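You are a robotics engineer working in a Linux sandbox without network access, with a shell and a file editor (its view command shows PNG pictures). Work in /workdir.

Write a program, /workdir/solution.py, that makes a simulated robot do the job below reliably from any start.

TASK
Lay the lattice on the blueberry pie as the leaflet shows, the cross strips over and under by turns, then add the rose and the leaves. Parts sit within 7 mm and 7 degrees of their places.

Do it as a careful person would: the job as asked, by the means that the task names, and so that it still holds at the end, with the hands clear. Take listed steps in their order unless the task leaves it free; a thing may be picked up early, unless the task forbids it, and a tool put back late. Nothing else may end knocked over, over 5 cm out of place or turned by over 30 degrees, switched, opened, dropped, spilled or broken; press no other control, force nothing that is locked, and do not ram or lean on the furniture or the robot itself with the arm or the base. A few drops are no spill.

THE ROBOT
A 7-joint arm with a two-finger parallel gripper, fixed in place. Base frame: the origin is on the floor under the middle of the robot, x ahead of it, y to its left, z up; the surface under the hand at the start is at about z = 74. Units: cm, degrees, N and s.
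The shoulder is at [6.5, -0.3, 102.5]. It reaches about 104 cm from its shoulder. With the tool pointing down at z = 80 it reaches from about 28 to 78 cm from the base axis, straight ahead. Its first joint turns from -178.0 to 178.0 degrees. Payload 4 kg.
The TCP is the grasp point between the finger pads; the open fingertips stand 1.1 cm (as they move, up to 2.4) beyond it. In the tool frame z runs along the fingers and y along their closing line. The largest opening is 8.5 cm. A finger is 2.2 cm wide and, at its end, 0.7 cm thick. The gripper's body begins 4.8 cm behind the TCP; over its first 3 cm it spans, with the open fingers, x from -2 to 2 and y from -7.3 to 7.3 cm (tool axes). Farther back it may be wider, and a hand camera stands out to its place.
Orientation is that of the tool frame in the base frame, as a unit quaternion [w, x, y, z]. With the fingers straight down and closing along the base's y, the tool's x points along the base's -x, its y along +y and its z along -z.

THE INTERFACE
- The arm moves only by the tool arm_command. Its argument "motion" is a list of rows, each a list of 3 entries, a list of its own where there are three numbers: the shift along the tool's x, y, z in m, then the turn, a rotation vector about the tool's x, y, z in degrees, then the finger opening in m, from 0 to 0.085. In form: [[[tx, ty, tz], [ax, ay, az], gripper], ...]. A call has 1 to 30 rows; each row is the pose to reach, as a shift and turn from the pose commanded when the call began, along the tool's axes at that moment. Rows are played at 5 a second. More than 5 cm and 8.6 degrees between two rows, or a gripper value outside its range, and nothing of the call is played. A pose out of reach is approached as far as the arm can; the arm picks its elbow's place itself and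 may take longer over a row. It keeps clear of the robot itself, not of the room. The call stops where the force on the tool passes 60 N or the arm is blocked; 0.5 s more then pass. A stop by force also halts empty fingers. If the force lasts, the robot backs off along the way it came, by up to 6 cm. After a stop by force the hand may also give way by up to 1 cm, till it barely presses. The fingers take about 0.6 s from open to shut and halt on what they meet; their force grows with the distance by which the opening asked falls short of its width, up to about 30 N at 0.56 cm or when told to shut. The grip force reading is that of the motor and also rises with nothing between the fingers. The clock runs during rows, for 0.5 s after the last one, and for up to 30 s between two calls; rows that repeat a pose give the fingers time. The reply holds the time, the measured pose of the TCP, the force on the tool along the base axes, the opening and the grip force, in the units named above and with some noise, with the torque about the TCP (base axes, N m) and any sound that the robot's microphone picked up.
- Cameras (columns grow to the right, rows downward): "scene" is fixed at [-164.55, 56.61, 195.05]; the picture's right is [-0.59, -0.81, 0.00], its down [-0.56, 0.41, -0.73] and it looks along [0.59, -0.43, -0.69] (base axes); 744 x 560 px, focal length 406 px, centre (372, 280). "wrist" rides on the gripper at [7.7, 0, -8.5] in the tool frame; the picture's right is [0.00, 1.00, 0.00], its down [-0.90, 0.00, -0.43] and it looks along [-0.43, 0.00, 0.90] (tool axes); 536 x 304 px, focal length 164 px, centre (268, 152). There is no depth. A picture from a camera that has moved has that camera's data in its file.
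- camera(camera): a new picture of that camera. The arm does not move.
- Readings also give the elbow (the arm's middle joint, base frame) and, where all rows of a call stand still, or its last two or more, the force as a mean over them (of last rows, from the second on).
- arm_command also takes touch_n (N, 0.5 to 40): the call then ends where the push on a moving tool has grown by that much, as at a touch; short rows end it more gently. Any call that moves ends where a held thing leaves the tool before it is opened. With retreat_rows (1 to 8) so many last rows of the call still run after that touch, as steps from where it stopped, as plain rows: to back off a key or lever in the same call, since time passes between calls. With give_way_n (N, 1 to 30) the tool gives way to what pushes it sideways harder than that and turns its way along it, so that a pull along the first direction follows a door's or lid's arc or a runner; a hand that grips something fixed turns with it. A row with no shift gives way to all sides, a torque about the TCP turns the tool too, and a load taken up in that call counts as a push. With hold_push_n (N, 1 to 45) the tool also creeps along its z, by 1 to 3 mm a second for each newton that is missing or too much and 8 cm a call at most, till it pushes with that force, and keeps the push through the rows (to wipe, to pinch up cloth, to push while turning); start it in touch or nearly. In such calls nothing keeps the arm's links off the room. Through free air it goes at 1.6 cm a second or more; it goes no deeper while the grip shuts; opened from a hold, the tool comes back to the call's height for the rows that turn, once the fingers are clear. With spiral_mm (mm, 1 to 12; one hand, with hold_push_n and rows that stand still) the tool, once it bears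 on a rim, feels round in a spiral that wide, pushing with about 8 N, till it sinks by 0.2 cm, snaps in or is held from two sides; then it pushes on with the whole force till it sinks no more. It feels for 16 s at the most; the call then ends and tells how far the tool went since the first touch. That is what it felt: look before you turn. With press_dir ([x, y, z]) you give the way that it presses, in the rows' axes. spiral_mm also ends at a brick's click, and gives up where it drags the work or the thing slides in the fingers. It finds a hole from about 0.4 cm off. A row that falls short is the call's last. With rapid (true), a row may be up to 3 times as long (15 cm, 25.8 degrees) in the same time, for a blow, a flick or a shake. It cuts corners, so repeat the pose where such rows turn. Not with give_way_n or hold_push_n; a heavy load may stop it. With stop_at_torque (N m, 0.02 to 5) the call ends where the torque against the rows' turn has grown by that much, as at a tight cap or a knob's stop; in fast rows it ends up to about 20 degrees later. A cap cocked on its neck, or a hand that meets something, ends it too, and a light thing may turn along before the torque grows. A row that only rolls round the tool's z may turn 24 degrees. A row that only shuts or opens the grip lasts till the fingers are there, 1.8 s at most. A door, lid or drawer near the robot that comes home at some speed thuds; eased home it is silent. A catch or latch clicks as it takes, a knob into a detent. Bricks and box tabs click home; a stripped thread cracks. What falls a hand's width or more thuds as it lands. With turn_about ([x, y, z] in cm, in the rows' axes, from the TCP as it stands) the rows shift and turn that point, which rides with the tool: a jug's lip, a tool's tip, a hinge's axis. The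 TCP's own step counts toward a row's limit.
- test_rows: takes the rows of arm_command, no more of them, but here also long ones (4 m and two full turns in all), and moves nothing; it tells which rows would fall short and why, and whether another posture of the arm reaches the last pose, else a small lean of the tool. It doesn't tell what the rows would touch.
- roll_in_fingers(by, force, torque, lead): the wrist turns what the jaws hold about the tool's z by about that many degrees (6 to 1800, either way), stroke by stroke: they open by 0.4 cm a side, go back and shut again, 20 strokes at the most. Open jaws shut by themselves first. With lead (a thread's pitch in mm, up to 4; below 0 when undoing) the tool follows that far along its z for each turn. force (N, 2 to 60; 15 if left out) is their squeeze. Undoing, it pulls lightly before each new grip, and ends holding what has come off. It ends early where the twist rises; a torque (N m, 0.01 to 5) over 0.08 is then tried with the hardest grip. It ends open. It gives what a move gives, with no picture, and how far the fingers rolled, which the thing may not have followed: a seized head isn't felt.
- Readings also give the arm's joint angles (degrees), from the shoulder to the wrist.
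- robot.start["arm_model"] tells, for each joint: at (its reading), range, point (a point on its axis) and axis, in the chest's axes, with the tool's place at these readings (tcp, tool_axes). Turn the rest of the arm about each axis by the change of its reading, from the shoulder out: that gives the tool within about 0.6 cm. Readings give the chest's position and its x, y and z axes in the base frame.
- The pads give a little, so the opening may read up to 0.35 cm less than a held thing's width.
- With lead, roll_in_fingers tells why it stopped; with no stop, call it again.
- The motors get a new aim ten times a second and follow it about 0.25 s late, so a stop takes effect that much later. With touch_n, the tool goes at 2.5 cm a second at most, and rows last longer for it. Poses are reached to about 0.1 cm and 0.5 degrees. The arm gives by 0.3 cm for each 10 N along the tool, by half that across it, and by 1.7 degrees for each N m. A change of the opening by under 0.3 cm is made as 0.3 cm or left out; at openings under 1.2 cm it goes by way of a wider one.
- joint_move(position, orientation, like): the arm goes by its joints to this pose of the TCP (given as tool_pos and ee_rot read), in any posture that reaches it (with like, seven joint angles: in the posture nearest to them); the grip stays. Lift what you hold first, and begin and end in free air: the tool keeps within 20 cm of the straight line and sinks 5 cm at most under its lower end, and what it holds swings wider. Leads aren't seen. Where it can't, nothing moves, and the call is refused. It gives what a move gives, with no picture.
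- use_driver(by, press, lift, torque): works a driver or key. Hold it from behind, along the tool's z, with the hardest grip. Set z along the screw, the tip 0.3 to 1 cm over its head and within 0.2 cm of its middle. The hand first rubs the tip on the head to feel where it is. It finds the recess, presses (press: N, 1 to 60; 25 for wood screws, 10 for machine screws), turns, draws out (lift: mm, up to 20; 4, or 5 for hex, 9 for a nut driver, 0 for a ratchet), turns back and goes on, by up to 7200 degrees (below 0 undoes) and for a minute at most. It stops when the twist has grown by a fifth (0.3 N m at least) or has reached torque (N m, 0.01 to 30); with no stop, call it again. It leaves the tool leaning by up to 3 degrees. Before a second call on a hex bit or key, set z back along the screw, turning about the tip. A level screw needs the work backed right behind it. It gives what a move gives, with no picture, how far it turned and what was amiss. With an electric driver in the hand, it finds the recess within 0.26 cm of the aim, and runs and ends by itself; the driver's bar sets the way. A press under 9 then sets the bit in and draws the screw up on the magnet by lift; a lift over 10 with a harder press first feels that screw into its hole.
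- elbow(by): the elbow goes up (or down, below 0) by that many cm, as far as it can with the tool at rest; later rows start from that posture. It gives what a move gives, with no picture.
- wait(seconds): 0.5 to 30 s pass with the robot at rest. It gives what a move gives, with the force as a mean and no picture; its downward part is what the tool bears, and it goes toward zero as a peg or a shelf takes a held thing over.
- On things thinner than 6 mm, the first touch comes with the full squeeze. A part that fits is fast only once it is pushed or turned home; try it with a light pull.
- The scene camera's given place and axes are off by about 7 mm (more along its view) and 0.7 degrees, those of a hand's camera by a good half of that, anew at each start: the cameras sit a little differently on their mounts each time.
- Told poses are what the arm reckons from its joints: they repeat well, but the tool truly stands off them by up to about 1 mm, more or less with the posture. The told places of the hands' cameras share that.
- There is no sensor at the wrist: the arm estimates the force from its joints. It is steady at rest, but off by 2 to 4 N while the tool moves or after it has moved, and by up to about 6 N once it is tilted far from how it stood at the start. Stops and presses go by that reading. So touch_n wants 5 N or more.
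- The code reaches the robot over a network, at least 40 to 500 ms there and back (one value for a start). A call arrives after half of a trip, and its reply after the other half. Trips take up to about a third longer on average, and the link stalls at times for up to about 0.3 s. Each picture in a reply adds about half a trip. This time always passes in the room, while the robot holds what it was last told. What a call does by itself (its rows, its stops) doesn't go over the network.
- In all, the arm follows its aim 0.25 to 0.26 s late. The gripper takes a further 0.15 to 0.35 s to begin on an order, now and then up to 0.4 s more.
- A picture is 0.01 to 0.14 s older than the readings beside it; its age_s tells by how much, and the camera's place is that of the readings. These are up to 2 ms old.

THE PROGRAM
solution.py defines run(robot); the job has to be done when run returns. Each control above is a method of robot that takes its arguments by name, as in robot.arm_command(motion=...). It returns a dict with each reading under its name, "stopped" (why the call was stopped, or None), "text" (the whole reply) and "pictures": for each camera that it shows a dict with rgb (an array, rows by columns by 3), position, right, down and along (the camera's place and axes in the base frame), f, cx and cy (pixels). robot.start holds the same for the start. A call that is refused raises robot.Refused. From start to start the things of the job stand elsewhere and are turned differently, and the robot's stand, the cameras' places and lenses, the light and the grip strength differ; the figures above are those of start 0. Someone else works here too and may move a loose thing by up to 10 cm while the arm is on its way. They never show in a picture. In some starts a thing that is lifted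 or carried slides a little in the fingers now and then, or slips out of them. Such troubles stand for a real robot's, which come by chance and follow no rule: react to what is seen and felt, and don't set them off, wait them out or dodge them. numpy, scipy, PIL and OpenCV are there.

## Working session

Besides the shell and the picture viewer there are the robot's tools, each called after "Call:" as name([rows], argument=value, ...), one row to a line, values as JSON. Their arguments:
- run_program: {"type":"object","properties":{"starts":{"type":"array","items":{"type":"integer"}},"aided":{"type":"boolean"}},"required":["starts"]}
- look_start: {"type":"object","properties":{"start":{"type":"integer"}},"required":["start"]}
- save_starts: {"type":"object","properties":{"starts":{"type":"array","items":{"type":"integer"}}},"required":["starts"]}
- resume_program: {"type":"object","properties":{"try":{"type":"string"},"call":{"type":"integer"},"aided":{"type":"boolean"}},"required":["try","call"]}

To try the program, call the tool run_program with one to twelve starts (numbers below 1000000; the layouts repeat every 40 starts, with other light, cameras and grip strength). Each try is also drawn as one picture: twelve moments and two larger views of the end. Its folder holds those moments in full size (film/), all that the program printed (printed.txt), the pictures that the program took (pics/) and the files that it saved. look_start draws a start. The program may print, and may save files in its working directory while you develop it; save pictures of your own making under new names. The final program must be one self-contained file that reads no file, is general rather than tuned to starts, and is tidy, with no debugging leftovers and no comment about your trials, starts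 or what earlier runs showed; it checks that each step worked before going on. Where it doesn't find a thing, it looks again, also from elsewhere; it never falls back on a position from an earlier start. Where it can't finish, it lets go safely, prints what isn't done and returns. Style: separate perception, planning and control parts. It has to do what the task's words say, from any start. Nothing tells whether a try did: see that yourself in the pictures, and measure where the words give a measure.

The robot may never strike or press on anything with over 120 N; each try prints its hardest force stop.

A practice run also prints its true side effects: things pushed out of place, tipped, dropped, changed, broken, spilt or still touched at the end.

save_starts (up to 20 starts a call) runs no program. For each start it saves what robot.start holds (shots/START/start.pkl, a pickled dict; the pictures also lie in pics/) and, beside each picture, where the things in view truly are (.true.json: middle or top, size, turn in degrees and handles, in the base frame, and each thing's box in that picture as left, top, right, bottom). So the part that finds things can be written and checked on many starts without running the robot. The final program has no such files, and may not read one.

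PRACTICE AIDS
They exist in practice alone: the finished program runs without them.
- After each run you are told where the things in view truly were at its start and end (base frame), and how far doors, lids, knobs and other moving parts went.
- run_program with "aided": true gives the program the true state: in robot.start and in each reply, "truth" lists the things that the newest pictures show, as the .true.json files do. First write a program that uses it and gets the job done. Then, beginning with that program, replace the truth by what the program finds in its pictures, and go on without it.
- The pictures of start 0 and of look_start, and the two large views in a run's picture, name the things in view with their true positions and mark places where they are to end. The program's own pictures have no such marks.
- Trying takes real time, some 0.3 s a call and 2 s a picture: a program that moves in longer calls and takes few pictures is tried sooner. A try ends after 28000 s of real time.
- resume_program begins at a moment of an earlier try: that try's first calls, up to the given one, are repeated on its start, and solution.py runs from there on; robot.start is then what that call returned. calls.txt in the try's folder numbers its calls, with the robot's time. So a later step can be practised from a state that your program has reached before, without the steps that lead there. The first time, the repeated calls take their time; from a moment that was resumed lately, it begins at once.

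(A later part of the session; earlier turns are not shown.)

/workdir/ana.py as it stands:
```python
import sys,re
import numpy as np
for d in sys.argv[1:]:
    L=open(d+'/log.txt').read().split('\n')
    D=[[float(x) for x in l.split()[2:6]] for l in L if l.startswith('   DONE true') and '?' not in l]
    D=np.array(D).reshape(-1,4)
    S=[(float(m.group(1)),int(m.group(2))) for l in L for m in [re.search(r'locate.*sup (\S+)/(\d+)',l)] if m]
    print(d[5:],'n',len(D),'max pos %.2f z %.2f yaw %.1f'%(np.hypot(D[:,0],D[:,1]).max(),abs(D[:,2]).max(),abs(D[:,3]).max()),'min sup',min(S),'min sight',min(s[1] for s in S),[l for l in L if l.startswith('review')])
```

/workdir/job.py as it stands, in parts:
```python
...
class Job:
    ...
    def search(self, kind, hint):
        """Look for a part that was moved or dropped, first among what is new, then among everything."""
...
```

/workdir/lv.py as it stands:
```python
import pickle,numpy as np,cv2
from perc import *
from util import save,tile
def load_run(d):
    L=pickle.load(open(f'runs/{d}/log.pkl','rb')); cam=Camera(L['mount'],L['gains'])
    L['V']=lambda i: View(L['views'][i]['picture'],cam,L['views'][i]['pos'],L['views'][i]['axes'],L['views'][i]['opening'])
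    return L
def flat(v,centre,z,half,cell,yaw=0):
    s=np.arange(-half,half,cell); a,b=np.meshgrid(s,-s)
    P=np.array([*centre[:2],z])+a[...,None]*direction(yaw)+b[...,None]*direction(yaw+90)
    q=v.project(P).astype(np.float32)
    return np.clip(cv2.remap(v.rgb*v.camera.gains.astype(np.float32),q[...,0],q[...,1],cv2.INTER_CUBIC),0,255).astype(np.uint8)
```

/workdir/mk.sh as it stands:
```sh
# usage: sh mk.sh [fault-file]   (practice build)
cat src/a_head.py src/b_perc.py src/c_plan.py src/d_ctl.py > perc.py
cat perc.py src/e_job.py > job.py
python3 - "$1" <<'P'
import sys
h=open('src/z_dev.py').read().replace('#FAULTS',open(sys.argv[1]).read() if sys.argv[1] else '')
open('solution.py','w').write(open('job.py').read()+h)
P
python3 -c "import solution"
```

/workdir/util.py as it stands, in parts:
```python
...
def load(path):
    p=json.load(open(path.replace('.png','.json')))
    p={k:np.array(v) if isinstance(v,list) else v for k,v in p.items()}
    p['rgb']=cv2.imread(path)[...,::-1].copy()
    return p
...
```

```bash
cd /workdir && for d in runs/012_* runs/013_*; do echo $d; grep -E 'LOST|SLID' $d/log.txt | cut -c1-150; done
```

```text
runs/012_start10
runs/012_start11
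runs/012_start12
runs/012_start13
runs/012_start14
runs/012_start15
runs/012_start17
runs/012_start9
runs/013_start10
runs/013_start11
runs/013_start14
```

```bash
cd /workdir && sh mk.sh && grep -c FAULT solution.py
```

```text
0
```

Call:
run_program(starts=[40,81,122,163,204,245,286,327,368,409,450,491], aided=true)

```text
start 40: the program ran to its end; ended at 342 s after 267 calls; force stops 0; side effects: none; picture: runs/016_start40/film.png
truly, at the start (base frame, cm): short frozen strip middle [58.1, 16.9, 75.2], turned 41.0 degrees; long frozen strip middle [51.6, 24.4, 75.2], turned 41.0 degrees; short frozen strip middle [54.9, 20.7, 75.2], turned 41.0 degrees; short frozen strip middle [-0.9, 71.9, 75.2], turned 45.0 degrees; long frozen strip middle [48.3, 28.2, 75.2], turned 41.0 degrees; long frozen strip middle [45.0, 31.9, 75.2], turned 41.0 degrees; long frozen strip middle [6.2, 64.8, 75.2], turned 45.0 degrees; short frozen strip middle [2.6, 68.4, 75.2], turned 45.0 degrees; long frozen strip middle [9.7, 61.3, 75.2], turned 45.0 degrees; long frozen strip middle [13.3, 57.8, 75.2], turned 45.0 degrees; pastry leaf middle [12.7, 82.0, 75.2], turned -45.0 degrees; pastry leaf middle [18.0, 76.8, 75.2], turned -45.0 degrees; pastry leaf middle [23.3, 71.6, 75.2], turned -45.0 degrees; pastry leaf middle [59.3, 41.1, 75.2], turned -49.0 degrees; pastry leaf middle [64.2, 35.5, 75.2], turned -49.0 degrees; pastry leaf middle [69.1, 29.9, 75.2], turned -49.0 degrees
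truly, at the end (base frame, cm): short frozen strip middle [37.9, 54.3, 79.5], turned 135.0 degrees; long frozen strip middle [34.9, 45.0, 80.0], turned 45.0 degrees; short frozen strip middle [38.0, 41.9, 79.0], turned 45.0 degrees; short frozen strip middle [25.5, 41.9, 79.5], turned 135.0 degrees; long frozen strip middle [34.8, 51.2, 79.5], turned 135.0 degrees; long frozen strip middle [31.6, 47.9, 79.0], turned 45.0 degrees; long frozen strip middle [28.6, 51.2, 80.0], turned 45.0 degrees; short frozen strip middle [25.6, 54.4, 79.0], turned 45.0 degrees; long frozen strip middle [28.6, 45.0, 79.5], turned 135.0 degrees; long frozen strip middle [32.0, 47.9, 79.5], turned 135.0 degrees; pastry leaf middle [34.8, 45.1, 80.5], turned -45.0 degrees; pastry leaf middle [28.6, 51.2, 80.5], turned -45.0 degrees; pastry leaf middle [39.6, 49.6, 80.5], turned -168.0 degrees; pastry leaf middle [24.0, 46.5, 80.5], turned 13.0 degrees; pastry leaf middle [30.1, 40.4, 80.5], turned 80.0 degrees; pastry leaf middle [33.4, 55.9, 80.5], turned 80.0 degrees
The lattice, the rose and the leaves are in place.
slid@7 slid@19 slid@42 exam@45 | cpu 17 pics 80

start 81: the program ran to its end; ended at 370 s after 253 calls; force stops 0; side effects: none; picture: runs/016_start81/film.png
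truly, at the start (base frame, cm): short frozen strip middle [55.6, 13.8, 75.2], turned 44.0 degrees; long frozen strip middle [48.7, 21.0, 75.2], turned 44.0 degrees; short frozen strip middle [52.1, 17.4, 75.2], turned 44.0 degrees; short frozen strip middle [-1.1, 72.8, 75.2], turned 47.0 degrees; long frozen strip middle [45.2, 24.6, 75.2], turned 44.0 degrees; long frozen strip middle [41.8, 28.2, 75.2], turned 44.0 degrees; long frozen strip middle [6.2, 65.9, 75.2], turned 47.0 degrees; short frozen strip middle [2.5, 69.4, 75.2], turned 47.0 degrees; long frozen strip middle [9.8, 62.5, 75.2], turned 47.0 degrees; long frozen strip middle [13.5, 59.1, 75.2], turned 47.0 degrees; pastry leaf middle [12.3, 83.2, 75.2], turned -43.0 degrees; pastry leaf middle [17.7, 78.2, 75.2], turned -43.0 degrees; pastry leaf middle [23.1, 73.1, 75.2], turned -43.0 degrees; pastry leaf middle [55.7, 37.9, 75.2], turned -46.0 degrees; pastry leaf middle [60.8, 32.6, 75.2], turned -46.0 degrees; pastry leaf middle [65.9, 27.2, 75.2], turned -46.0 degrees
truly, at the end (base frame, cm): short frozen strip middle [25.6, 42.1, 79.5], turned 135.0 degrees; long frozen strip middle [34.7, 44.7, 80.0], turned 45.0 degrees; short frozen strip middle [38.0, 41.8, 79.0], turned 45.0 degrees; short frozen strip middle [38.0, 54.3, 79.5], turned 135.0 degrees; long frozen strip middle [28.7, 45.1, 79.5], turned 135.0 degrees; long frozen strip middle [31.6, 48.4, 79.5], turned 135.0 degrees; long frozen strip middle [28.7, 51.3, 80.0], turned 45.0 degrees; short frozen strip middle [25.7, 54.5, 79.0], turned 45.0 degrees; long frozen strip middle [34.9, 51.3, 79.5], turned 135.0 degrees; long frozen strip middle [32.1, 48.4, 79.0], turned 45.0 degrees; pastry leaf middle [34.9, 45.0,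 80.5], turned -45.0 degrees; pastry leaf middle [28.7, 51.3, 80.5], turned -44.0 degrees; pastry leaf middle [39.6, 49.6, 80.5], turned -169.0 degrees; pastry leaf middle [24.1, 46.6, 80.5], turned 10.0 degrees; pastry leaf middle [30.1, 40.4, 80.5], turned 81.0 degrees; pastry leaf middle [33.4, 55.9, 80.5], turned 80.0 degrees
The lattice, the rose and the leaves are in place.
slid@7 slid@18 slid@38 | cpu 18 pics 76

start 122: the program ran to its end; ended at 398 s after 258 calls; force stops 0; side effects: none; picture: runs/016_start122/film.png
truly, at the start (base frame, cm): short frozen strip middle [44.4, -35.1, 75.2], turned 3.0 degrees; long frozen strip middle [43.9, -25.1, 75.2], turned 3.0 degrees; short frozen strip middle [44.2, -30.1, 75.2], turned 3.0 degrees; short frozen strip middle [41.4, 46.6, 75.2], turned 1.0 degrees; long frozen strip middle [43.7, -20.1, 75.2], turned 3.0 degrees; long frozen strip middle [43.5, -15.1, 75.2], turned 3.0 degrees; long frozen strip middle [41.6, 36.6, 75.2], turned 1.0 degrees; short frozen strip middle [41.5, 41.6, 75.2], turned 1.0 degrees; long frozen strip middle [41.7, 31.6, 75.2], turned 1.0 degrees; long frozen strip middle [41.8, 26.6, 75.2], turned 1.0 degrees; pastry leaf middle [58.3, 44.3, 75.2], turned -89.0 degrees; pastry leaf middle [58.4, 37.0, 75.2], turned -89.0 degrees; pastry leaf middle [58.6, 29.6, 75.2], turned -89.0 degrees; pastry leaf middle [60.4, -16.9, 75.2], turned -87.0 degrees; pastry leaf middle [60.7, -24.3, 75.2], turned -87.0 degrees; pastry leaf middle [61.1, -31.7, 75.2], turned -87.0 degrees
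truly, at the end (base frame, cm): short frozen strip middle [37.7, 6.6, 79.5], turned 90.0 degrees; long frozen strip middle [46.2, 2.1, 80.0], turned -1.0 degrees; short frozen strip middle [46.5, -2.3, 79.0], turned 0.0 degrees; short frozen strip middle [55.3, 6.5, 79.5], turned 90.0 degrees; long frozen strip middle [42.1, 6.5, 79.5], turned 90.0 degrees; long frozen strip middle [46.4, 6.1, 79.5], turned 90.0 degrees; long frozen strip middle [46.0, 10.9, 80.0], turned -1.0 degrees; short frozen strip middle [46.6, 15.2, 79.0], turned 0.0 degrees; long frozen strip middle [50.9, 6.4, 79.5], turned 90.0 degrees; long frozen strip middle [46.5, 6.4, 79.0], turned -1.0 degrees; pastry leaf middle [46.5, 2.1, 80.5], turned -89.0 degrees; pastry leaf middle [46.5, 10.9, 80.5], turned -92.0 degrees; pastry leaf middle [53.2, 10.8, 80.5], turned -148.0 degrees; pastry leaf middle [40.0, 10.8, 80.5], turned -35.0 degrees; pastry leaf middle [39.9, 2.1, 80.5], turned 33.0 degrees; pastry leaf middle [53.1, 2.0, 80.5], turned -35.0 degrees
The lattice, the rose and the leaves are in place.
slid@18 slid@38 slid@42 exam@45 | cpu 18 pics 78

start 163: the program ran to its end; ended at 375 s after 257 calls; force stops 0; side effects: none; picture: runs/016_start163/film.png
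truly, at the start (base frame, cm): short frozen strip middle [41.2, -30.6, 75.2], turned -1.0 degrees; long frozen strip middle [41.4, -20.6, 75.2], turned -1.0 degrees; short frozen strip middle [41.3, -25.6, 75.2], turned -1.0 degrees; short frozen strip middle [40.0, 52.8, 75.2], turned 1.0 degrees; long frozen strip middle [41.4, -15.6, 75.2], turned -1.0 degrees; long frozen strip middle [41.5, -10.6, 75.2], turned -1.0 degrees; long frozen strip middle [40.2, 42.8, 75.2], turned 1.0 degrees; short frozen strip middle [40.1, 47.8, 75.2], turned 1.0 degrees; long frozen strip middle [40.4, 37.8, 75.2], turned 1.0 degrees; long frozen strip middle [40.5, 32.8, 75.2], turned 1.0 degrees; pastry leaf middle [56.8, 50.7, 75.2], turned -89.0 degrees; pastry leaf middle [57.0, 43.3, 75.2], turned -89.0 degrees; pastry leaf middle [57.2, 35.9, 75.2], turned -89.0 degrees; pastry leaf middle [58.3, -13.4, 75.2], turned -91.0 degrees; pastry leaf middle [58.2, -20.8, 75.2], turned -91.0 degrees; pastry leaf middle [58.0, -28.2, 75.2], turned -91.0 degrees
truly, at the end (base frame, cm): short frozen strip middle [37.8, 11.5, 79.5], turned 90.0 degrees; long frozen strip middle [46.5, 7.0, 80.0], turned 0.0 degrees; short frozen strip middle [46.5, 2.6, 79.0], turned 0.0 degrees; short frozen strip middle [55.2, 11.5, 79.5], turned 90.0 degrees; long frozen strip middle [42.2, 11.5, 79.5], turned 90.0 degrees; long frozen strip middle [46.5, 11.5, 79.5], turned 90.0 degrees; long frozen strip middle [46.5, 15.9, 80.0], turned 0.0 degrees; short frozen strip middle [46.5, 20.2, 79.0], turned 0.0 degrees; long frozen strip middle [50.9, 11.1, 79.5], turned 90.0 degrees; long frozen strip middle [46.5, 11.5, 79.0], turned 0.0 degrees; pastry leaf middle [46.6, 7.1, 80.5],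 turned -91.0 degrees; pastry leaf middle [46.5, 16.0, 80.5], turned -89.0 degrees; pastry leaf middle [53.2, 7.0, 80.5], turned 146.0 degrees; pastry leaf middle [40.0, 15.8, 80.5], turned -34.0 degrees; pastry leaf middle [40.0, 7.0, 80.5], turned 33.0 degrees; pastry leaf middle [53.1, 15.9, 80.5], turned 34.0 degrees
The lattice, the rose and the leaves are in place.
slid@22 exam@25 | cpu 18 pics 78

start 204: the program ran to its end; ended at 353 s after 273 calls; force stops 0; side effects: none; picture: runs/016_start204/film.png
truly, at the start (base frame, cm): short frozen strip middle [67.3, 9.6, 75.2], turned 45.0 degrees; long frozen strip middle [60.2, 16.7, 75.2], turned 45.0 degrees; short frozen strip middle [63.7, 13.2, 75.2], turned 45.0 degrees; short frozen strip middle [6.5, 67.3, 75.2], turned 45.0 degrees; long frozen strip middle [56.7, 20.2, 75.2], turned 45.0 degrees; long frozen strip middle [53.1, 23.8, 75.2], turned 45.0 degrees; long frozen strip middle [13.5, 60.2, 75.2], turned 45.0 degrees; short frozen strip middle [10.0, 63.8, 75.2], turned 45.0 degrees; long frozen strip middle [17.0, 56.7, 75.2], turned 45.0 degrees; long frozen strip middle [20.6, 53.1, 75.2], turned 45.0 degrees; pastry leaf middle [20.2, 77.3, 75.2], turned -45.0 degrees; pastry leaf middle [25.4, 72.1, 75.2], turned -45.0 degrees; pastry leaf middle [30.6, 66.8, 75.2], turned -45.0 degrees; pastry leaf middle [66.9, 33.8, 75.2], turned -45.0 degrees; pastry leaf middle [72.1, 28.6, 75.2], turned -45.0 degrees; pastry leaf middle [77.3, 23.3, 75.2], turned -45.0 degrees
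truly, at the end (base frame, cm): short frozen strip middle [32.7, 34.8, 79.5], turned 135.0 degrees; long frozen strip middle [42.0, 38.0, 80.0], turned 45.0 degrees; short frozen strip middle [45.0, 34.8, 79.0], turned 45.0 degrees; short frozen strip middle [44.9, 47.3, 79.5], turned 135.0 degrees; long frozen strip middle [35.7, 38.0, 79.5], turned 136.0 degrees; long frozen strip middle [38.9, 41.1, 79.5], turned 135.0 degrees; long frozen strip middle [35.8, 44.2, 80.0], turned 45.0 degrees; short frozen strip middle [32.6, 47.2, 79.0], turned 46.0 degrees; long frozen strip middle [42.0, 44.3, 79.5], turned 135.0 degrees; long frozen strip middle [38.6, 40.8, 79.0], turned 46.0 degrees; pastry leaf middle [42.0, 38.0, 80.5], turned -44.0 degrees; pastry leaf middle [46.6, 42.7, 80.5], turned -169.0 degrees; pastry leaf middle [37.3, 33.4, 80.5], turned -102.0 degrees; pastry leaf middle [31.2, 39.5, 80.5], turned 10.0 degrees; pastry leaf middle [40.3, 48.9, 80.5], turned 78.0 degrees; pastry leaf middle [35.7, 44.2, 80.5], turned 136.0 degrees
The lattice, the rose and the leaves are in place.
slid@7 exam@9 slid@20 slid@21 slid@28 exam@31 | cpu 18 pics 82

start 245: the program ran to its end; ended at 411 s after 253 calls; force stops 0; side effects: none; picture: runs/016_start245/film.png
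truly, at the start (base frame, cm): short frozen strip middle [45.6, -30.9, 75.2], turned -2.0 degrees; long frozen strip middle [45.9, -20.9, 75.2], turned -2.0 degrees; short frozen strip middle [45.8, -25.9, 75.2], turned -2.0 degrees; short frozen strip middle [44.9, 52.7, 75.2], turned -1.0 degrees; long frozen strip middle [46.1, -15.9, 75.2], turned -2.0 degrees; long frozen strip middle [46.2, -10.9, 75.2], turned -2.0 degrees; long frozen strip middle [44.8, 42.7, 75.2], turned -1.0 degrees; short frozen strip middle [44.8, 47.7, 75.2], turned -1.0 degrees; long frozen strip middle [44.7, 37.7, 75.2], turned -1.0 degrees; long frozen strip middle [44.7, 32.7, 75.2], turned -1.0 degrees; pastry leaf middle [61.6, 50.0, 75.2], turned -91.0 degrees; pastry leaf middle [61.6, 42.6, 75.2], turned -91.0 degrees; pastry leaf middle [61.5, 35.2, 75.2], turned -91.0 degrees; pastry leaf middle [62.9, -13.9, 75.2], turned -92.0 degrees; pastry leaf middle [62.7, -21.3, 75.2], turned -92.0 degrees; pastry leaf middle [62.5, -28.7, 75.2], turned -92.0 degrees
truly, at the end (base frame, cm): short frozen strip middle [42.7, 11.6, 79.5], turned 90.0 degrees; long frozen strip middle [51.2, 7.1, 80.0], turned 0.0 degrees; short frozen strip middle [51.4, 2.6, 79.0], turned 0.0 degrees; short frozen strip middle [60.3, 11.5, 79.5], turned 90.0 degrees; long frozen strip middle [47.1, 11.5, 79.5], turned 90.0 degrees; long frozen strip middle [51.5, 11.5, 79.5], turned 89.0 degrees; long frozen strip middle [51.5, 15.9, 80.0], turned 0.0 degrees; short frozen strip middle [51.6, 20.3, 79.0], turned 0.0 degrees; long frozen strip middle [55.9, 11.5, 79.5], turned 90.0 degrees; long frozen strip middle [51.5, 11.5, 79.0], turned 0.0 degrees; pastry leaf middle [51.5, 7.1, 80.5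], turned -89.0 degrees; pastry leaf middle [51.4, 15.9, 80.5], turned -92.0 degrees; pastry leaf middle [58.1, 7.0, 80.5], turned 145.0 degrees; pastry leaf middle [44.9, 15.9, 80.5], turned -33.0 degrees; pastry leaf middle [44.9, 7.1, 80.5], turned 34.0 degrees; pastry leaf middle [58.0, 15.7, 80.5], turned 34.0 degrees
The lattice, the rose and the leaves are in place.
slid@38 | cpu 18 pics 76

start 286: the program ran to its end; ended at 397 s after 256 calls; force stops 0; side effects: none; picture: runs/016_start286/film.png
truly, at the start (base frame, cm): short frozen strip middle [39.8, -39.6, 75.2], turned -1.0 degrees; long frozen strip middle [40.0, -29.6, 75.2], turned -1.0 degrees; short frozen strip middle [39.9, -34.6, 75.2], turned -1.0 degrees; short frozen strip middle [44.2, 42.0, 75.2], turned 1.0 degrees; long frozen strip middle [40.1, -24.6, 75.2], turned -1.0 degrees; long frozen strip middle [40.2, -19.6, 75.2], turned -1.0 degrees; long frozen strip middle [44.4, 32.0, 75.2], turned 1.0 degrees; short frozen strip middle [44.3, 37.0, 75.2], turned 1.0 degrees; long frozen strip middle [44.4, 27.0, 75.2], turned 1.0 degrees; long frozen strip middle [44.5, 22.0, 75.2], turned 1.0 degrees; pastry leaf middle [61.0, 39.6, 75.2], turned -89.0 degrees; pastry leaf middle [61.1, 32.2, 75.2], turned -89.0 degrees; pastry leaf middle [61.3, 24.8, 75.2], turned -89.0 degrees; pastry leaf middle [57.0, -22.5, 75.2], turned -91.0 degrees; pastry leaf middle [56.8, -29.9, 75.2], turned -91.0 degrees; pastry leaf middle [56.7, -37.3, 75.2], turned -91.0 degrees
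truly, at the end (base frame, cm): short frozen strip middle [37.8, 1.5, 79.5], turned 90.0 degrees; long frozen strip middle [46.2, -2.9, 80.0], turned 0.0 degrees; short frozen strip middle [46.6, -7.4, 79.0], turned 1.0 degrees; short frozen strip middle [55.3, 1.5, 79.5], turned 90.0 degrees; long frozen strip middle [42.1, 1.5, 79.5], turned 90.0 degrees; long frozen strip middle [46.5, 1.8, 79.5], turned 90.0 degrees; long frozen strip middle [46.5, 5.9, 80.0], turned 0.0 degrees; short frozen strip middle [46.6, 10.2, 79.0], turned 0.0 degrees; long frozen strip middle [51.0, 1.6, 79.5], turned 90.0 degrees; long frozen strip middle [46.5, 1.5, 79.0], turned 0.0 degrees; pastry leaf middle [46.6, -2.9, 80.5], turned 90.0 degrees; pastry leaf middle [46.6, 5.9, 80.5], turned -91.0 degrees; pastry leaf middle [53.2, 5.9, 80.5], turned -147.0 degrees; pastry leaf middle [40.0, 5.9, 80.5], turned -33.0 degrees; pastry leaf middle [39.9, -2.9, 80.5], turned 35.0 degrees; pastry leaf middle [53.2, -3.0, 80.5], turned -31.0 degrees
The lattice, the rose and the leaves are in place.
slid@18 slid@38 | cpu 17 pics 76

start 327: the program ran to its end; ended at 362 s after 267 calls; force stops 0; side effects: none; picture: runs/016_start327/film.png
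truly, at the start (base frame, cm): short frozen strip middle [58.2, 8.8, 75.2], turned 45.0 degrees; long frozen strip middle [51.1, 15.8, 75.2], turned 45.0 degrees; short frozen strip middle [54.6, 12.3, 75.2], turned 45.0 degrees; short frozen strip middle [1.4, 67.7, 75.2], turned 43.0 degrees; long frozen strip middle [47.5, 19.4, 75.2], turned 45.0 degrees; long frozen strip middle [44.0, 22.9, 75.2], turned 45.0 degrees; long frozen strip middle [8.3, 60.4, 75.2], turned 43.0 degrees; short frozen strip middle [4.9, 64.0, 75.2], turned 43.0 degrees; long frozen strip middle [11.8, 56.8, 75.2], turned 43.0 degrees; long frozen strip middle [15.2, 53.2, 75.2], turned 43.0 degrees; pastry leaf middle [15.4, 77.3, 75.2], turned -47.0 degrees; pastry leaf middle [20.5, 72.0, 75.2], turned -47.0 degrees; pastry leaf middle [25.6, 66.6, 75.2], turned -47.0 degrees; pastry leaf middle [57.6, 33.0, 75.2], turned -45.0 degrees; pastry leaf middle [62.9, 27.8, 75.2], turned -45.0 degrees; pastry leaf middle [68.1, 22.6, 75.2], turned -45.0 degrees
truly, at the end (base frame, cm): short frozen strip middle [25.6, 34.7, 79.5], turned 136.0 degrees; long frozen strip middle [35.0, 38.0, 80.0], turned 45.0 degrees; short frozen strip middle [38.1, 34.9, 79.0], turned 45.0 degrees; short frozen strip middle [38.1, 47.3, 79.5], turned 136.0 degrees; long frozen strip middle [28.5, 38.1, 79.5], turned 136.0 degrees; long frozen strip middle [31.9, 41.0, 79.5], turned 135.0 degrees; long frozen strip middle [28.6, 44.1, 80.0], turned 45.0 degrees; short frozen strip middle [25.6, 47.1, 79.0], turned 45.0 degrees; long frozen strip middle [35.0, 44.1, 79.5], turned 135.0 degrees; long frozen strip middle [31.8, 41.0, 79.0], turned 45.0 degrees; pastry leaf middle [35.0, 37.9, 80.5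], turned -45.0 degrees; pastry leaf middle [28.7, 44.1, 80.5], turned -46.0 degrees; pastry leaf middle [39.6, 42.6, 80.5], turned -169.0 degrees; pastry leaf middle [24.0, 39.4, 80.5], turned 12.0 degrees; pastry leaf middle [30.4, 33.1, 80.5], turned 79.0 degrees; pastry leaf middle [33.3, 48.8, 80.5], turned 80.0 degrees
The lattice, the rose and the leaves are in place.
slid@6 slid@7 slid@27 slid@42 slid@43 exam@45 | cpu 18 pics 80

start 368: the program ran to its end; ended at 440 s after 257 calls; force stops 0; side effects: none; picture: runs/016_start368/film.png
truly, at the start (base frame, cm): short frozen strip middle [42.3, -25.6, 75.2], turned -2.0 degrees; long frozen strip middle [42.7, -15.6, 75.2], turned -2.0 degrees; short frozen strip middle [42.5, -20.6, 75.2], turned -2.0 degrees; short frozen strip middle [41.2, 56.7, 75.2], turned 0.0 degrees; long frozen strip middle [42.9, -10.6, 75.2], turned -2.0 degrees; long frozen strip middle [43.1, -5.6, 75.2], turned -2.0 degrees; long frozen strip middle [41.2, 46.7, 75.2], turned 0.0 degrees; short frozen strip middle [41.2, 51.7, 75.2], turned 0.0 degrees; long frozen strip middle [41.2, 41.7, 75.2], turned 0.0 degrees; long frozen strip middle [41.2, 36.7, 75.2], turned 0.0 degrees; pastry leaf middle [58.0, 54.1, 75.2], turned -90.0 degrees; pastry leaf middle [58.0, 46.7, 75.2], turned -90.0 degrees; pastry leaf middle [58.0, 39.3, 75.2], turned -90.0 degrees; pastry leaf middle [59.8, -8.9, 75.2], turned -92.0 degrees; pastry leaf middle [59.5, -16.3, 75.2], turned -92.0 degrees; pastry leaf middle [59.2, -23.6, 75.2], turned -92.0 degrees
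truly, at the end (base frame, cm): short frozen strip middle [37.7, 16.6, 79.5], turned 90.0 degrees; long frozen strip middle [46.3, 12.1, 80.0], turned 0.0 degrees; short frozen strip middle [46.6, 7.7, 79.0], turned 0.0 degrees; short frozen strip middle [55.4, 16.5, 79.5], turned 90.0 degrees; long frozen strip middle [42.1, 16.6, 79.5], turned 90.0 degrees; long frozen strip middle [46.4, 16.5, 79.5], turned 90.0 degrees; long frozen strip middle [46.6, 20.8, 80.0], turned 0.0 degrees; short frozen strip middle [46.6, 25.3, 79.0], turned 0.0 degrees; long frozen strip middle [50.9, 16.1, 79.5], turned 90.0 degrees; long frozen strip middle [46.1, 16.6, 79.0], turned 0.0 degrees; pastry leaf middle [46.5, 12.1, 80.5], turned -92.0 degrees; pastry leaf middle [46.5, 20.9, 80.5], turned -90.0 degrees; pastry leaf middle [53.1, 12.0, 80.5], turned 144.0 degrees; pastry leaf middle [39.9, 20.9, 80.5], turned -32.0 degrees; pastry leaf middle [40.0, 12.2, 80.5], turned 34.0 degrees; pastry leaf middle [53.1, 21.0, 80.5], turned 35.0 degrees
The lattice, the rose and the leaves are in place.
slid@6 slid@23 exam@25 slid@40 slid@41 | cpu 18 pics 78

start 409: the program ran to its end; ended at 440 s after 291 calls; force stops 0; side effects: none; picture: runs/016_start409/film.png
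truly, at the start (base frame, cm): short frozen strip middle [44.1, -24.8, 75.2], turned 2.0 degrees; long frozen strip middle [43.8, -14.8, 75.2], turned 2.0 degrees; short frozen strip middle [43.9, -19.8, 75.2], turned 2.0 degrees; short frozen strip middle [45.1, 57.6, 75.2], turned 2.0 degrees; long frozen strip middle [43.6, -9.8, 75.2], turned 2.0 degrees; long frozen strip middle [43.5, -4.8, 75.2], turned 2.0 degrees; long frozen strip middle [45.4, 47.6, 75.2], turned 2.0 degrees; short frozen strip middle [45.3, 52.6, 75.2], turned 2.0 degrees; long frozen strip middle [45.5, 42.6, 75.2], turned 2.0 degrees; long frozen strip middle [45.7, 37.6, 75.2], turned 2.0 degrees; pastry leaf middle [62.0, 55.5, 75.2], turned -88.0 degrees; pastry leaf middle [62.2, 48.1, 75.2], turned -88.0 degrees; pastry leaf middle [62.4, 40.7, 75.2], turned -88.0 degrees; pastry leaf middle [60.3, -6.9, 75.2], turned -88.0 degrees; pastry leaf middle [60.6, -14.3, 75.2], turned -88.0 degrees; pastry leaf middle [60.8, -21.7, 75.2], turned -88.0 degrees
truly, at the end (base frame, cm): short frozen strip middle [42.8, 16.5, 79.5], turned 90.0 degrees; long frozen strip middle [51.5, 12.1, 80.0], turned 0.0 degrees; short frozen strip middle [51.6, 7.7, 79.0], turned 0.0 degrees; short frozen strip middle [60.4, 16.6, 79.5], turned 90.0 degrees; long frozen strip middle [47.3, 16.6, 79.5], turned 90.0 degrees; long frozen strip middle [51.6, 16.7, 79.5], turned 90.0 degrees; long frozen strip middle [51.6, 20.9, 80.0], turned 0.0 degrees; short frozen strip middle [51.5, 25.3, 79.0], turned 0.0 degrees; long frozen strip middle [55.9, 16.5, 79.5], turned 90.0 degrees; long frozen strip middle [51.5, 16.6, 79.0], turned 0.0 degrees; pastry leaf middle [51.5, 12.2, 80.5], turned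 -93.0 degrees; pastry leaf middle [51.5, 20.9, 80.5], turned -92.0 degrees; pastry leaf middle [58.1, 12.2, 80.5], turned 147.0 degrees; pastry leaf middle [44.9, 20.9, 80.5], turned -32.0 degrees; pastry leaf middle [44.9, 12.1, 80.5], turned 35.0 degrees; pastry leaf middle [58.2, 21.0, 80.5], turned 36.0 degrees
The lattice, the rose and the leaves are in place.
slid@18 slid@19 slid@42 exam@45 lost@50 exam@52 lost@54 exam@56 | cpu 18 pics 88

start 450: the program ran to its end; ended at 354 s after 259 calls; force stops 0; side effects: none; picture: runs/016_start450/film.png
truly, at the start (base frame, cm): short frozen strip middle [52.2, -34.9, 75.2], turned 4.0 degrees; long frozen strip middle [51.5, -24.9, 75.2], turned 4.0 degrees; short frozen strip middle [51.8, -29.9, 75.2], turned 4.0 degrees; short frozen strip middle [53.1, 46.0, 75.2], turned -2.0 degrees; long frozen strip middle [51.2, -19.9, 75.2], turned 4.0 degrees; long frozen strip middle [50.8, -15.0, 75.2], turned 4.0 degrees; long frozen strip middle [52.8, 36.0, 75.2], turned -2.0 degrees; short frozen strip middle [52.9, 41.0, 75.2], turned -2.0 degrees; long frozen strip middle [52.6, 31.0, 75.2], turned -2.0 degrees; long frozen strip middle [52.5, 26.0, 75.2], turned -2.0 degrees; pastry leaf middle [69.6, 35.5, 75.2], turned -92.0 degrees; pastry leaf middle [69.3, 28.1, 75.2], turned -92.0 degrees; pastry leaf middle [67.7, -16.4, 75.2], turned -86.0 degrees; pastry leaf middle [68.3, -23.8, 75.2], turned -86.0 degrees; pastry leaf middle [68.8, -31.2, 75.2], turned -86.0 degrees; pastry rose middle [37.3, -3.9, 74.7], turned -131.0 degrees
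truly, at the end (base frame, cm): short frozen strip middle [47.8, 6.6, 79.5], turned 90.0 degrees; long frozen strip middle [56.8, 2.1, 80.0], turned 0.0 degrees; short frozen strip middle [56.5, -2.2, 79.0], turned 0.0 degrees; short frozen strip middle [65.3, 6.4, 79.5], turned 90.0 degrees; long frozen strip middle [52.1, 6.1, 79.5], turned 90.0 degrees; long frozen strip middle [56.4, 6.6, 79.5], turned 90.0 degrees; long frozen strip middle [56.6, 10.9, 80.0], turned 0.0 degrees; short frozen strip middle [56.6, 15.3, 79.0], turned 0.0 degrees; long frozen strip middle [60.9, 6.3, 79.5], turned 90.0 degrees; long frozen strip middle [56.9, 6.5, 79.0], turned 0.0 degrees; pastry leaf middle [56.6, 2.1, 80.5], turned -90.0 degrees; pastry leaf middle [56.6, 10.9, 80.5], turned -91.0 degrees; pastry leaf middle [63.1, 10.9, 80.5], turned -145.0 degrees; pastry leaf middle [49.9, 10.9, 80.5], turned -32.0 degrees; pastry leaf middle [49.8, 2.1, 80.5], turned 36.0 degrees; pastry leaf middle [63.2, 2.1, 80.5], turned -32.0 degrees
The lattice, the rose and the leaves are in place.
slid@7 slid@22 slid@23 slid@26 exam@29 slid@40 | cpu 17 pics 78

start 491: the program ran to its end; ended at 330 s after 253 calls; force stops 0; side effects: none; picture: runs/016_start491/film.png
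truly, at the start (base frame, cm): short frozen strip middle [42.7, -29.1, 75.2], turned 2.0 degrees; long frozen strip middle [42.2, -19.1, 75.2], turned 2.0 degrees; short frozen strip middle [42.5, -24.1, 75.2], turned 2.0 degrees; short frozen strip middle [43.9, 52.9, 75.2], turned 0.0 degrees; long frozen strip middle [42.0, -14.1, 75.2], turned 2.0 degrees; long frozen strip middle [41.8, -9.1, 75.2], turned 2.0 degrees; long frozen strip middle [43.9, 42.9, 75.2], turned 0.0 degrees; short frozen strip middle [43.9, 47.9, 75.2], turned 0.0 degrees; long frozen strip middle [44.0, 37.9, 75.2], turned 0.0 degrees; long frozen strip middle [44.0, 32.9, 75.2], turned 0.0 degrees; pastry leaf middle [60.7, 50.4, 75.2], turned -90.0 degrees; pastry leaf middle [60.7, 43.0, 75.2], turned -90.0 degrees; pastry leaf middle [60.8, 35.6, 75.2], turned -90.0 degrees; pastry leaf middle [58.7, -11.0, 75.2], turned -88.0 degrees; pastry leaf middle [59.0, -18.4, 75.2], turned -88.0 degrees; pastry leaf middle [59.3, -25.8, 75.2], turned -88.0 degrees
truly, at the end (base frame, cm): short frozen strip middle [55.2, 11.5, 79.5], turned 90.0 degrees; long frozen strip middle [46.4, 7.1, 80.0], turned 0.0 degrees; short frozen strip middle [46.5, 2.8, 79.0], turned 0.0 degrees; short frozen strip middle [37.8, 11.6, 79.5], turned 90.0 degrees; long frozen strip middle [50.9, 11.5, 79.5], turned 89.0 degrees; long frozen strip middle [46.4, 11.5, 79.0], turned 0.0 degrees; long frozen strip middle [46.3, 15.9, 80.0], turned -1.0 degrees; short frozen strip middle [46.6, 20.3, 79.0], turned 0.0 degrees; long frozen strip middle [42.2, 11.5, 79.5], turned 90.0 degrees; long frozen strip middle [46.5, 11.5, 79.5], turned 90.0 degrees; pastry leaf middle [46.5, 7.1, 80.5], turned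 -90.0 degrees; pastry leaf middle [46.6, 15.9, 80.5], turned -92.0 degrees; pastry leaf middle [53.1, 7.1, 80.5], turned 147.0 degrees; pastry leaf middle [40.0, 15.8, 80.5], turned -32.0 degrees; pastry leaf middle [39.9, 7.2, 80.5], turned 34.0 degrees; pastry leaf middle [53.1, 15.9, 80.5], turned 33.0 degrees
The lattice, the rose and the leaves are in place.
slid@6 slid@7 slid@42 | cpu 17 pics 76
```

```bash
cd /workdir && python3 ana.py runs/016_* ; for d in runs/016_*; do echo $d; grep -E 'LOST|SLID' $d/log.txt | cut -c1-150; done
```

```text
016_start122 n 16 max pos 0.55 z 0.00 yaw 1.7 min sup (0.91, 57) min sight 45 ['review []']
016_start163 n 17 max pos 0.39 z 0.00 yaw 1.2 min sup (0.97, 58) min sight 45 ['review []']
016_start204 n 17 max pos 0.36 z 0.00 yaw 1.5 min sup (0.97, 146) min sight 45 ['review []']
016_start245 n 17 max pos 0.23 z 0.00 yaw 1.6 min sup (0.92, 59) min sight 45 ['review []']
016_start286 n 17 max pos 0.36 z 0.00 yaw 2.5 min sup (0.97, 78) min sight 45 ['review []']
016_start327 n 17 max pos 0.32 z 0.00 yaw 1.5 min sup (0.98, 56) min sight 45 ['review []']
016_start368 n 17 max pos 0.39 z 0.00 yaw 2.2 min sup (0.8, 56) min sight 45 ['review []']
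016_start40 n 16 max pos 0.42 z 0.00 yaw 1.6 min sup (0.94, 54) min sight 45 ['review []']
016_start409 n 17 max pos 0.17 z 0.00 yaw 3.2 min sup (0.98, 56) min sight 45 ['review []']
016_start450 n 17 max pos 0.45 z 0.00 yaw 2.5 min sup (0.99, 146) min sight 45 ['review []']
016_start491 n 17 max pos 0.25 z 0.00 yaw 1.9 min sup (0.97, 60) min sight 45 ['review []']
016_start81 n 17 max pos 0.41 z 0.00 yaw 2.9 min sup (0.91, 58) min sight 45 ['review []']
runs/016_start122
   hand #18 SLID [0.35 -0.01 0.00 0.00 0.00 0.00] | exp true -0.02 -0.00 -0.04 0.4 t0 f0.4
   hand #38 SLID [0.43 -0.03 0.00 0.00 0.00 0.00] | exp true -0.02 -0.03 0.02 -0.5 t0 f1.2
   hand #42 SLID [0.59 -0.06 0.00 0.00 0.00 0.00] | exp true 0.02 0.02 0.01 0.1 t0 f0.4
runs/016_start163
   hand #22 SLID [0.36 -0.00 0.00 0.00 0.00 0.00] | exp true -0.02 -0.03 -0.01 0.4 t0 f0.8
runs/016_start204
   hand #7 SLID [0.24 0.31 0.00 0.00 0.00 0.00] | exp true 0.04 -0.00 -0.01 0.0 t0 f0.6
   hand #20 SLID [0.27 0.38 0.00 0.00 0.00 0.00] | exp true -0.00 -0.00 0.01 -0.1 t0 f0.4
   hand #21 SLID [0.32 -0.25 0.00 0.00 0.00 0.00] | exp true 0.48 0.09 0.03 -0.4 t0 f0.0
   hand #28 SLID [0.46 0.50 0.00 0.00 0.00 0.00] | exp true 0.01 0.03 -0.02 -0.1 t0 f1.0
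runs/016_start245
   hand #38 SLID [0.34 -0.10 0.00 0.00 0.00 0.00] | exp true -0.17 -0.06 0.02 -0.0 t1 f0.6
runs/016_start286
   hand #18 SLID [-0.36 0.02 0.00 0.00 0.00 0.00] | exp true 0.08 -0.00 -0.02 -0.1 t0 f0.8
   hand #38 SLID [0.35 0.01 0.00 0.00 0.00 0.00] | exp true -0.04 -0.04 -0.06 -0.0 t0 f0.7
runs/016_start327
   hand #6 SLID [0.40 0.41 0.00 0.00 0.00 0.00] | exp true -0.03 -0.06 -0.06 0.2 t0 f0.8
   hand #7 SLID [-0.35 -0.33 0.00 0.00 0.00 0.00] | exp true 0.62 0.03 -0.03 -0.7 t0 f1.0
   hand #27 SLID [0.24 -0.24 0.00 0.00 0.00 0.00] | exp true 0.08 -0.03 -0.01 0.5 t0 f1.3
   hand #42 SLID [0.39 0.32 0.00 0.00 0.00 0.00] | exp true 0.04 0.01 -0.06 0.0 t0 f0.4
   hand #43 SLID [0.22 0.26 0.00 0.00 0.00 0.00] | exp true 0.53 0.02 -0.06 -0.4 t0 f1.3
runs/016_start368
   hand #6 SLID [0.44 -0.02 0.00 0.00 0.00 0.00] | exp true -0.07 -0.07 -0.01 0.1 t0 f1.0
   hand #23 SLID [0.05 0.46 0.00 0.00 0.00 0.00] | exp true -0.06 0.01 -0.01 -0.2 t0 f0.7
   hand #40 SLID [0.59 -0.07 0.00 0.00 0.00 0.00] | exp true -0.08 0.01 -0.04 0.3 t0 f0.8
   hand #41 SLID [-0.38 0.01 0.00 0.00 0.00 0.00] | exp true 0.51 -0.01 -0.03 0.1 t0 f0.2
runs/016_start40
   hand #7 SLID [0.26 0.17 0.00 0.00 0.00 0.00] | exp true -0.03 0.12 -0.01 -0.1 t0 f1.0
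   hand #19 SLID [-0.28 0.28 0.00 0.00 0.00 0.00] | exp true -0.11 0.06 -0.03 -0.1 t0 f0.3
   hand #42 SLID [0.55 0.55 0.00 0.00 0.00 0.00] | exp true -0.09 0.05 -0.02 -0.4 t0 f0.7
runs/016_start409
   hand #18 SLID [0.48 -0.01 0.00 0.00 0.00 0.00] | exp true -0.19 0.08 0.03 0.1 t0 f0.2
   hand #19 SLID [0.03 -0.48 0.00 0.00 0.00 0.00] | exp true 0.30 -0.06 0.05 -0.4 t0 f1.3
   hand #42 SLID [-0.61 0.01 0.00 0.00 0.00 0.00] | exp true 0.03 0.06 -0.04 0.1 t0 f0.4
   hand #50 LOST | exp true 0.13 0.04 -8.53 0.0 t0 f0.0
   hand #54 LOST | exp true 0.16 -0.00 -8.53 0.0 t0 f0.1
runs/016_start450
   hand #7 SLID [-0.39 0.05 0.00 0.00 0.00 0.00] | exp true -0.01 -0.02 -0.01 0.2 t0 f0.4
   hand #22 SLID [0.62 -0.03 0.00 0.00 0.00 0.00] | exp true -0.04 0.06 -0.00 -0.0 t0 f0.6
   hand #23 SLID [0.02 -0.37 0.00 0.00 0.00 0.00] | exp true 0.63 0.06 -0.03 0.2 t0 f0.5
   hand #26 SLID [0.51 0.06 0.00 0.00 0.00 0.00] | exp true -0.01 -0.01 -0.04 0.3 t0 f0.6
   hand #40 SLID [-0.30 -0.06 0.00 0.00 0.00 0.00] | exp true -0.05 0.08 -0.04 0.1 t0 f0.3
runs/016_start491
   hand #6 SLID [0.47 0.06 0.00 0.00 0.00 0.00] | exp true 0.07 -0.06 -0.02 -0.2 t0 f1.1
   hand #7 SLID [-0.32 0.02 0.00 0.00 0.00 0.00] | exp true 0.45 0.04 0.01 0.4 t0 f0.6
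   hand #42 SLID [0.34 -0.01 0.00 0.00 0.00 0.00] | exp true -0.11 0.06 -0.00 0.0 t0 f0.5
runs/016_start81
   hand #7 SLID [-0.24 -0.18 0.00 0.00 0.00 0.00] | exp true 0.04 -0.09 0.01 0.7 t0 f1.1
   hand #18 SLID [-0.17 -0.26 0.00 0.00 0.00 0.00] | exp true 0.06 0.00 0.01 0.0 t0 f0.8
   hand #38 SLID [0.28 0.20 0.00 0.00 0.00 0.00] | exp true 0.01 -0.09 -0.00 0.1 t0 f0.6
```

```bash
cd /workdir && grep -B4 -A22 'hand #50' runs/016_start409/log.txt | cut -c1-150
```

```text
   DONE true -0.01 0.04 0.00 -0.2 t0
== rose rose 0 0 call 162 t 253.6
   locate #49 [33.92 8.99 75.40 0.00 0.00 0.00] sup 1.00/45 true -0.12 0.01 0.00 0.0 t0
   grasp tilt 0 twist 0 stretch 29.8 depth 1.15 open 4.6 pinch 2.91
   hand #50 LOST | exp true 0.13 0.04 -8.53 0.0 t0 f0.0
   locate #51 [33.94 8.94 75.40 0.00 0.00 0.00] sup 1.00/45 true -0.14 -0.04 0.00 0.0 t0
   EXAMINE [33.94 8.94 75.40 0.00 0.00 0.00]
   examine #52,53 [33.87 8.94 75.30 0.00 0.00 0.00] sup 1.00/90 true -0.07 -0.04 0.10 0.0 t0
   grasp tilt 0 twist 0 stretch 29.7 depth 1.15 open 4.6 pinch 2.91
   hand #54 LOST | exp true 0.16 -0.00 -8.53 0.0 t0 f0.1
   locate #55 [33.89 8.92 75.30 0.00 0.00 0.00] sup 1.00/45 true -0.09 -0.02 0.10 0.0 t0
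   EXAMINE [33.89 8.92 75.30 0.00 0.00 0.00]
   examine #56,57 [33.98 8.95 75.42 0.00 0.00 0.00] sup 1.00/90 true -0.18 -0.05 -0.02 0.0 t0
   grasp tilt 0 twist 0 stretch 29.8 depth 1.15 open 4.6 pinch 2.91
   hand #58 same | exp true 0.06 0.00 0.03 0.0 t0 f0.5
   hand #59 same | exp true 0.21 0.07 -0.04 0.0 t0 f0.8
   locate #60 [51.61 16.47 81.20 90.16 0.00 0.00] sup 1.00/45 true -0.07 0.11 0.00 0.0 t0
   DONE true -0.14 0.10 0.00 0.0 t0
== leaf leaf -4.4 0.0 call 200 t 300.3
   locate #61 [62.05 55.53 75.50 94.21 0.00 0.00] sup 1.00/56 true -0.03 0.05 0.00 -2.2 t0
   grasp tilt -21 twist 50 stretch 72.0 depth 0.80 open 4.0 pinch 2.31
   hand #62 same | exp true 0.08 0.02 0.04 -2.3 t0 f0.5
   hand #63 same | exp true 0.02 0.04 0.01 -3.0 t0 f1.0
   locate #64 [51.63 12.22 80.80 266.39 0.00 0.00] sup 1.00/56 true 0.03 -0.13 0.00 0.6 t0
   DONE true -0.06 -0.11 0.00 -3.2 t0
== leaf leaf 4.4 0.0 call 214 t 321.8
   locate #65 [62.24 48.14 75.50 93.45 0.00 0.00] sup 1.00/56 true -0.04 0.04 0.00 -1.5 t0
```

```bash
cd /workdir && for d in runs/014_* runs/016_*; do echo -n "$d: "; grep -A5 '== rose' $d/log.txt | grep -E 'hand|grasp' | sed -E 's/.*(tilt -?[0-9]+).*/\1/; s/.*hand #[0-9]+ (same|LOST|SLID).*true (.*) t[0-9]+ (f.*)/\1 \2 \3/' | tr '\n' '|'; echo; done; sed -n 160,192p runs/016_start409/calls.txt | cut -c1-200
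```

```text
runs/014_start1: tilt 0|same -0.03 -0.04 -0.05 0.0 f0.5|same -0.09 -0.05 -0.02 0.0 f0.7|
runs/014_start10: tilt 0|same -0.05 0.05 -0.02 0.0 f0.7|same 0.04 0.08 0.04 0.0 f0.5|
runs/014_start14: tilt 0|same 0.05 0.03 -0.03 0.0 f1.1|same 0.05 0.08 -0.04 0.0 f0.5|
runs/014_start16: tilt 0|same -0.02 -0.02 0.01 0.0 f0.1|same -0.04 0.00 -0.05 0.0 f1.3|
runs/014_start6: tilt 0|same -0.02 -0.01 -0.01 0.0 f1.1|same -0.02 -0.02 -0.00 0.0 f1.3|
runs/016_start122: tilt 3|   hand #48 same | exp true ? f0.0|   hand #49 same | exp true ? f0.9|
runs/016_start163: tilt 6|same -0.09 -0.10 0.00 0.0 f0.4|same -0.03 0.02 0.01 0.0 f0.5|
runs/016_start204: tilt 0|same -0.04 -0.00 0.03 0.0 f0.8|same -0.10 0.02 0.05 0.0 f0.6|
runs/016_start245: tilt 0|same 0.01 0.02 0.01 0.0 f0.9|same 0.01 0.05 -0.03 0.0 f0.5|
runs/016_start286: tilt 0|same -0.08 -0.02 0.03 0.0 f0.7|same 0.03 0.09 0.01 0.0 f0.1|
runs/016_start327: tilt 0|same 0.08 -0.03 0.01 0.0 f0.3|same 0.04 0.10 0.06 0.0 f0.7|
runs/016_start368: tilt 0|same -0.17 -0.02 0.05 0.0 f0.5|same -0.06 0.01 0.03 0.0 f0.4|
runs/016_start40: tilt 0|   hand #50 same | exp true ? f0.5|   hand #51 same | exp true ? f0.4|
runs/016_start409: tilt 0|LOST 0.13 0.04 -8.53 0.0 f0.0|
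runs/016_start450: tilt 0|same -0.02 0.09 0.02 0.0 f1.0|same -0.05 0.11 0.08 0.0 f0.8|
runs/016_start491: tilt 3|same 0.01 -0.00 -0.01 0.0 f0.3|same -0.04 -0.05 -0.05 0.0 f0.1|
runs/016_start81: tilt 0|same 0.07 -0.14 0.06 0.0 f1.2|same 0.06 -0.12 -0.03 0.0 f0.9|
160 252.0 s arm_command
161 253.6 s arm_command
162 253.8 s camera
163 256.5 s arm_command
164 256.8 s camera
165 258.6 s arm_command
166 260.1 s arm_command
167 261.6 s arm_command
168 263.1 s arm_command
169 263.4 s camera
170 264.8 s arm_command
171 266.2 s arm_command
172 266.4 s camera
173 268.1 s arm_command
174 268.4 s camera
175 270.1 s arm_command
176 270.4 s camera
177 272.6 s arm_command
178 274.1 s arm_command
179 275.5 s arm_command
180 277.1 s arm_command
181 277.4 s camera
182 278.9 s arm_command
183 280.6 s arm_command
184 280.8 s camera
185 282.5 s arm_command
186 282.8 s camera
187 284.5 s arm_command
188 284.8 s camera
189 286.9 s arm_command
190 288.6 s arm_command
191 290.0 s arm_command
192 291.6 s arm_command
```

```bash
cd /workdir && cat > t21.py <<'E'
from lv import *
import glob
for d in sorted(glob.glob('runs/016_*'))+sorted(glob.glob('runs/014_*')):
    L=pickle.load(open(d+'/log.pkl','rb'))
    out=[]
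    for e in L['events']:
        if e[0]=='hand' and e[2]=='rose':
            v=L['views'][e[1][0]]
            t=[t for t in v['truth'] if 'rose' in t['name']]
            h=np.degrees(np.arctan2(-v['axes'][0,1],v['axes'][1,1]))
            out.append('%.2f/%s'%(v['opening'], '%.0f'%((t[0]['yaw']-h)%360) if t else '?'))
    w=[L['views'][e[1][0]]['opening'] for e in L['events'] if e[0]=='hand' and 'strip' in e[2]]
    l=[L['views'][e[1][0]]['opening'] for e in L['events'] if e[0]=='hand' and 'leaf' in e[2]]
    print(d,out,'strip %.3f+-%.3f leaf %.3f'%(np.mean(w),np.std(w),np.mean(l)))
print(t)
E
python3 t21.py
```

```text
runs/016_start122 ['2.93/?', '2.93/?'] strip 2.127+-0.036 leaf 2.347
runs/016_start163 ['2.96/314', '2.96/314'] strip 2.138+-0.030 leaf 2.340
runs/016_start204 ['2.95/233', '2.95/233'] strip 2.131+-0.025 leaf 2.360
runs/016_start245 ['2.96/88', '2.96/88'] strip 2.139+-0.025 leaf 2.342
runs/016_start286 ['2.96/264', '2.96/264'] strip 2.132+-0.029 leaf 2.337
runs/016_start327 ['2.99/17', '2.99/17'] strip 2.159+-0.034 leaf 2.348
runs/016_start368 ['2.94/204', '2.94/204'] strip 2.148+-0.039 leaf 2.335
runs/016_start40 ['2.97/?', '2.97/?'] strip 2.161+-0.027 leaf 2.345
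runs/016_start409 ['2.95/348', '2.95/349', '2.93/349', '2.93/349'] strip 2.140+-0.031 leaf 2.357
runs/016_start450 ['2.93/56', '2.93/57'] strip 2.134+-0.028 leaf 2.350
runs/016_start491 ['2.95/160', '2.95/160'] strip 2.135+-0.034 leaf 2.348
runs/016_start81 ['2.92/329', '2.96/329'] strip 2.124+-0.028 leaf 2.330
runs/014_start1 ['2.91/329', '2.91/329'] strip 2.146+-0.037 leaf 2.360
runs/014_start10 ['2.92/56', '2.92/57'] strip 2.145+-0.015 leaf 2.327
runs/014_start14 ['2.96/339', '2.96/339'] strip 2.152+-0.032 leaf 2.340
runs/014_start16 ['2.88/196', '2.88/195'] strip 2.130+-0.035 leaf 2.340
runs/014_start6 ['2.92/264', '2.92/264'] strip 2.133+-0.036 leaf 2.360
[{'name': 'pastry rose', 'centre': [46.6, 1.5, 83.1], 'size': [3.0, 3.0, 1.4], 'yaw': 86.0, 'tilt': 0, 'foot_top_z': [82.4, 83.8]}]
```

```bash
cd /workdir && cat > t22.py <<'E'
import glob,re,numpy as np,sys
rows={}
for d in sorted(sum([glob.glob(a) for a in sys.argv[1:]],[])):
    name=None
    for l in open(d+'/log.txt'):
        if l.startswith('=='): name=' '.join(l.split()[1:4])
        m=re.search(r'(locate|examine) #\S+ \[(.*?)\] sup (\S+) true (\S+) (\S+) (\S+) (\S+)',l)
        if m:
            z=float(m[2].split()[2])
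            rows.setdefault((name if z>78 else 'rack '+name.split()[0 if 'strip' not in name else 2],m[1]),[]).append([float(m[k]) for k in (4,5,6,7)])
for k,v in sorted(rows.items()):
    v=np.array(v); print(k,len(v),'sd',v.std(0).round(2),'max',np.abs(v).max(0).round(2))
E
python3 t22.py 'runs/016_*'
```

```text
('bottom strip long', 'examine') 1 sd [0. 0. 0. 0.] max [0.04 0.03 0.02 0.1 ]
('bottom strip long', 'locate') 12 sd [0.09 0.05 0.   0.52] max [0.26 0.11 0.   1.  ]
('bottom strip short', 'locate') 24 sd [0.06 0.07 0.   0.48] max [0.15 0.16 0.   0.9 ]
('cross strip long', 'examine') 4 sd [0.08 0.03 0.08 0.24] max [0.11 0.05 0.15 0.5 ]
('cross strip long', 'locate') 37 sd [0.06 0.05 0.   0.41] max [0.14 0.17 0.   0.9 ]
('cross strip short', 'locate') 24 sd [0.07 0.05 0.   0.46] max [0.22 0.11 0.   0.9 ]
('leaf leaf -4.4', 'locate') 36 sd [0.07 0.05 0.   0.99] max [0.18 0.13 0.   2.2 ]
('leaf leaf 4.4', 'locate') 36 sd [0.06 0.06 0.   0.84] max [0.13 0.17 0.   1.9 ]
('rack leaf', 'locate') 72 sd [0.07 0.05 0.   1.02] max [0.21 0.15 0.   2.4 ]
('rack long', 'locate') 72 sd [0.07 0.06 0.   0.45] max [0.2  0.19 0.   1.1 ]
('rack rose', 'examine') 2 sd [0.05 0.01 0.06 0.  ] max [0.18 0.05 0.1  0.  ]
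('rack rose', 'locate') 12 sd [0.08 0.05 0.03 0.  ] max [0.14 0.11 0.1  0.  ]
('rack short', 'locate') 48 sd [0.08 0.06 0.   0.44] max [0.22 0.16 0.   1.1 ]
('rose rose 0', 'locate') 10 sd [0.07 0.06 0.   0.  ] max [0.11 0.12 0.   0.  ]
('top strip long', 'examine') 4 sd [0.09 0.06 0.09 0.28] max [0.14 0.12 0.25 0.7 ]
('top strip long', 'locate') 27 sd [0.06 0.06 0.   0.45] max [0.19 0.12 0.   0.8 ]
```

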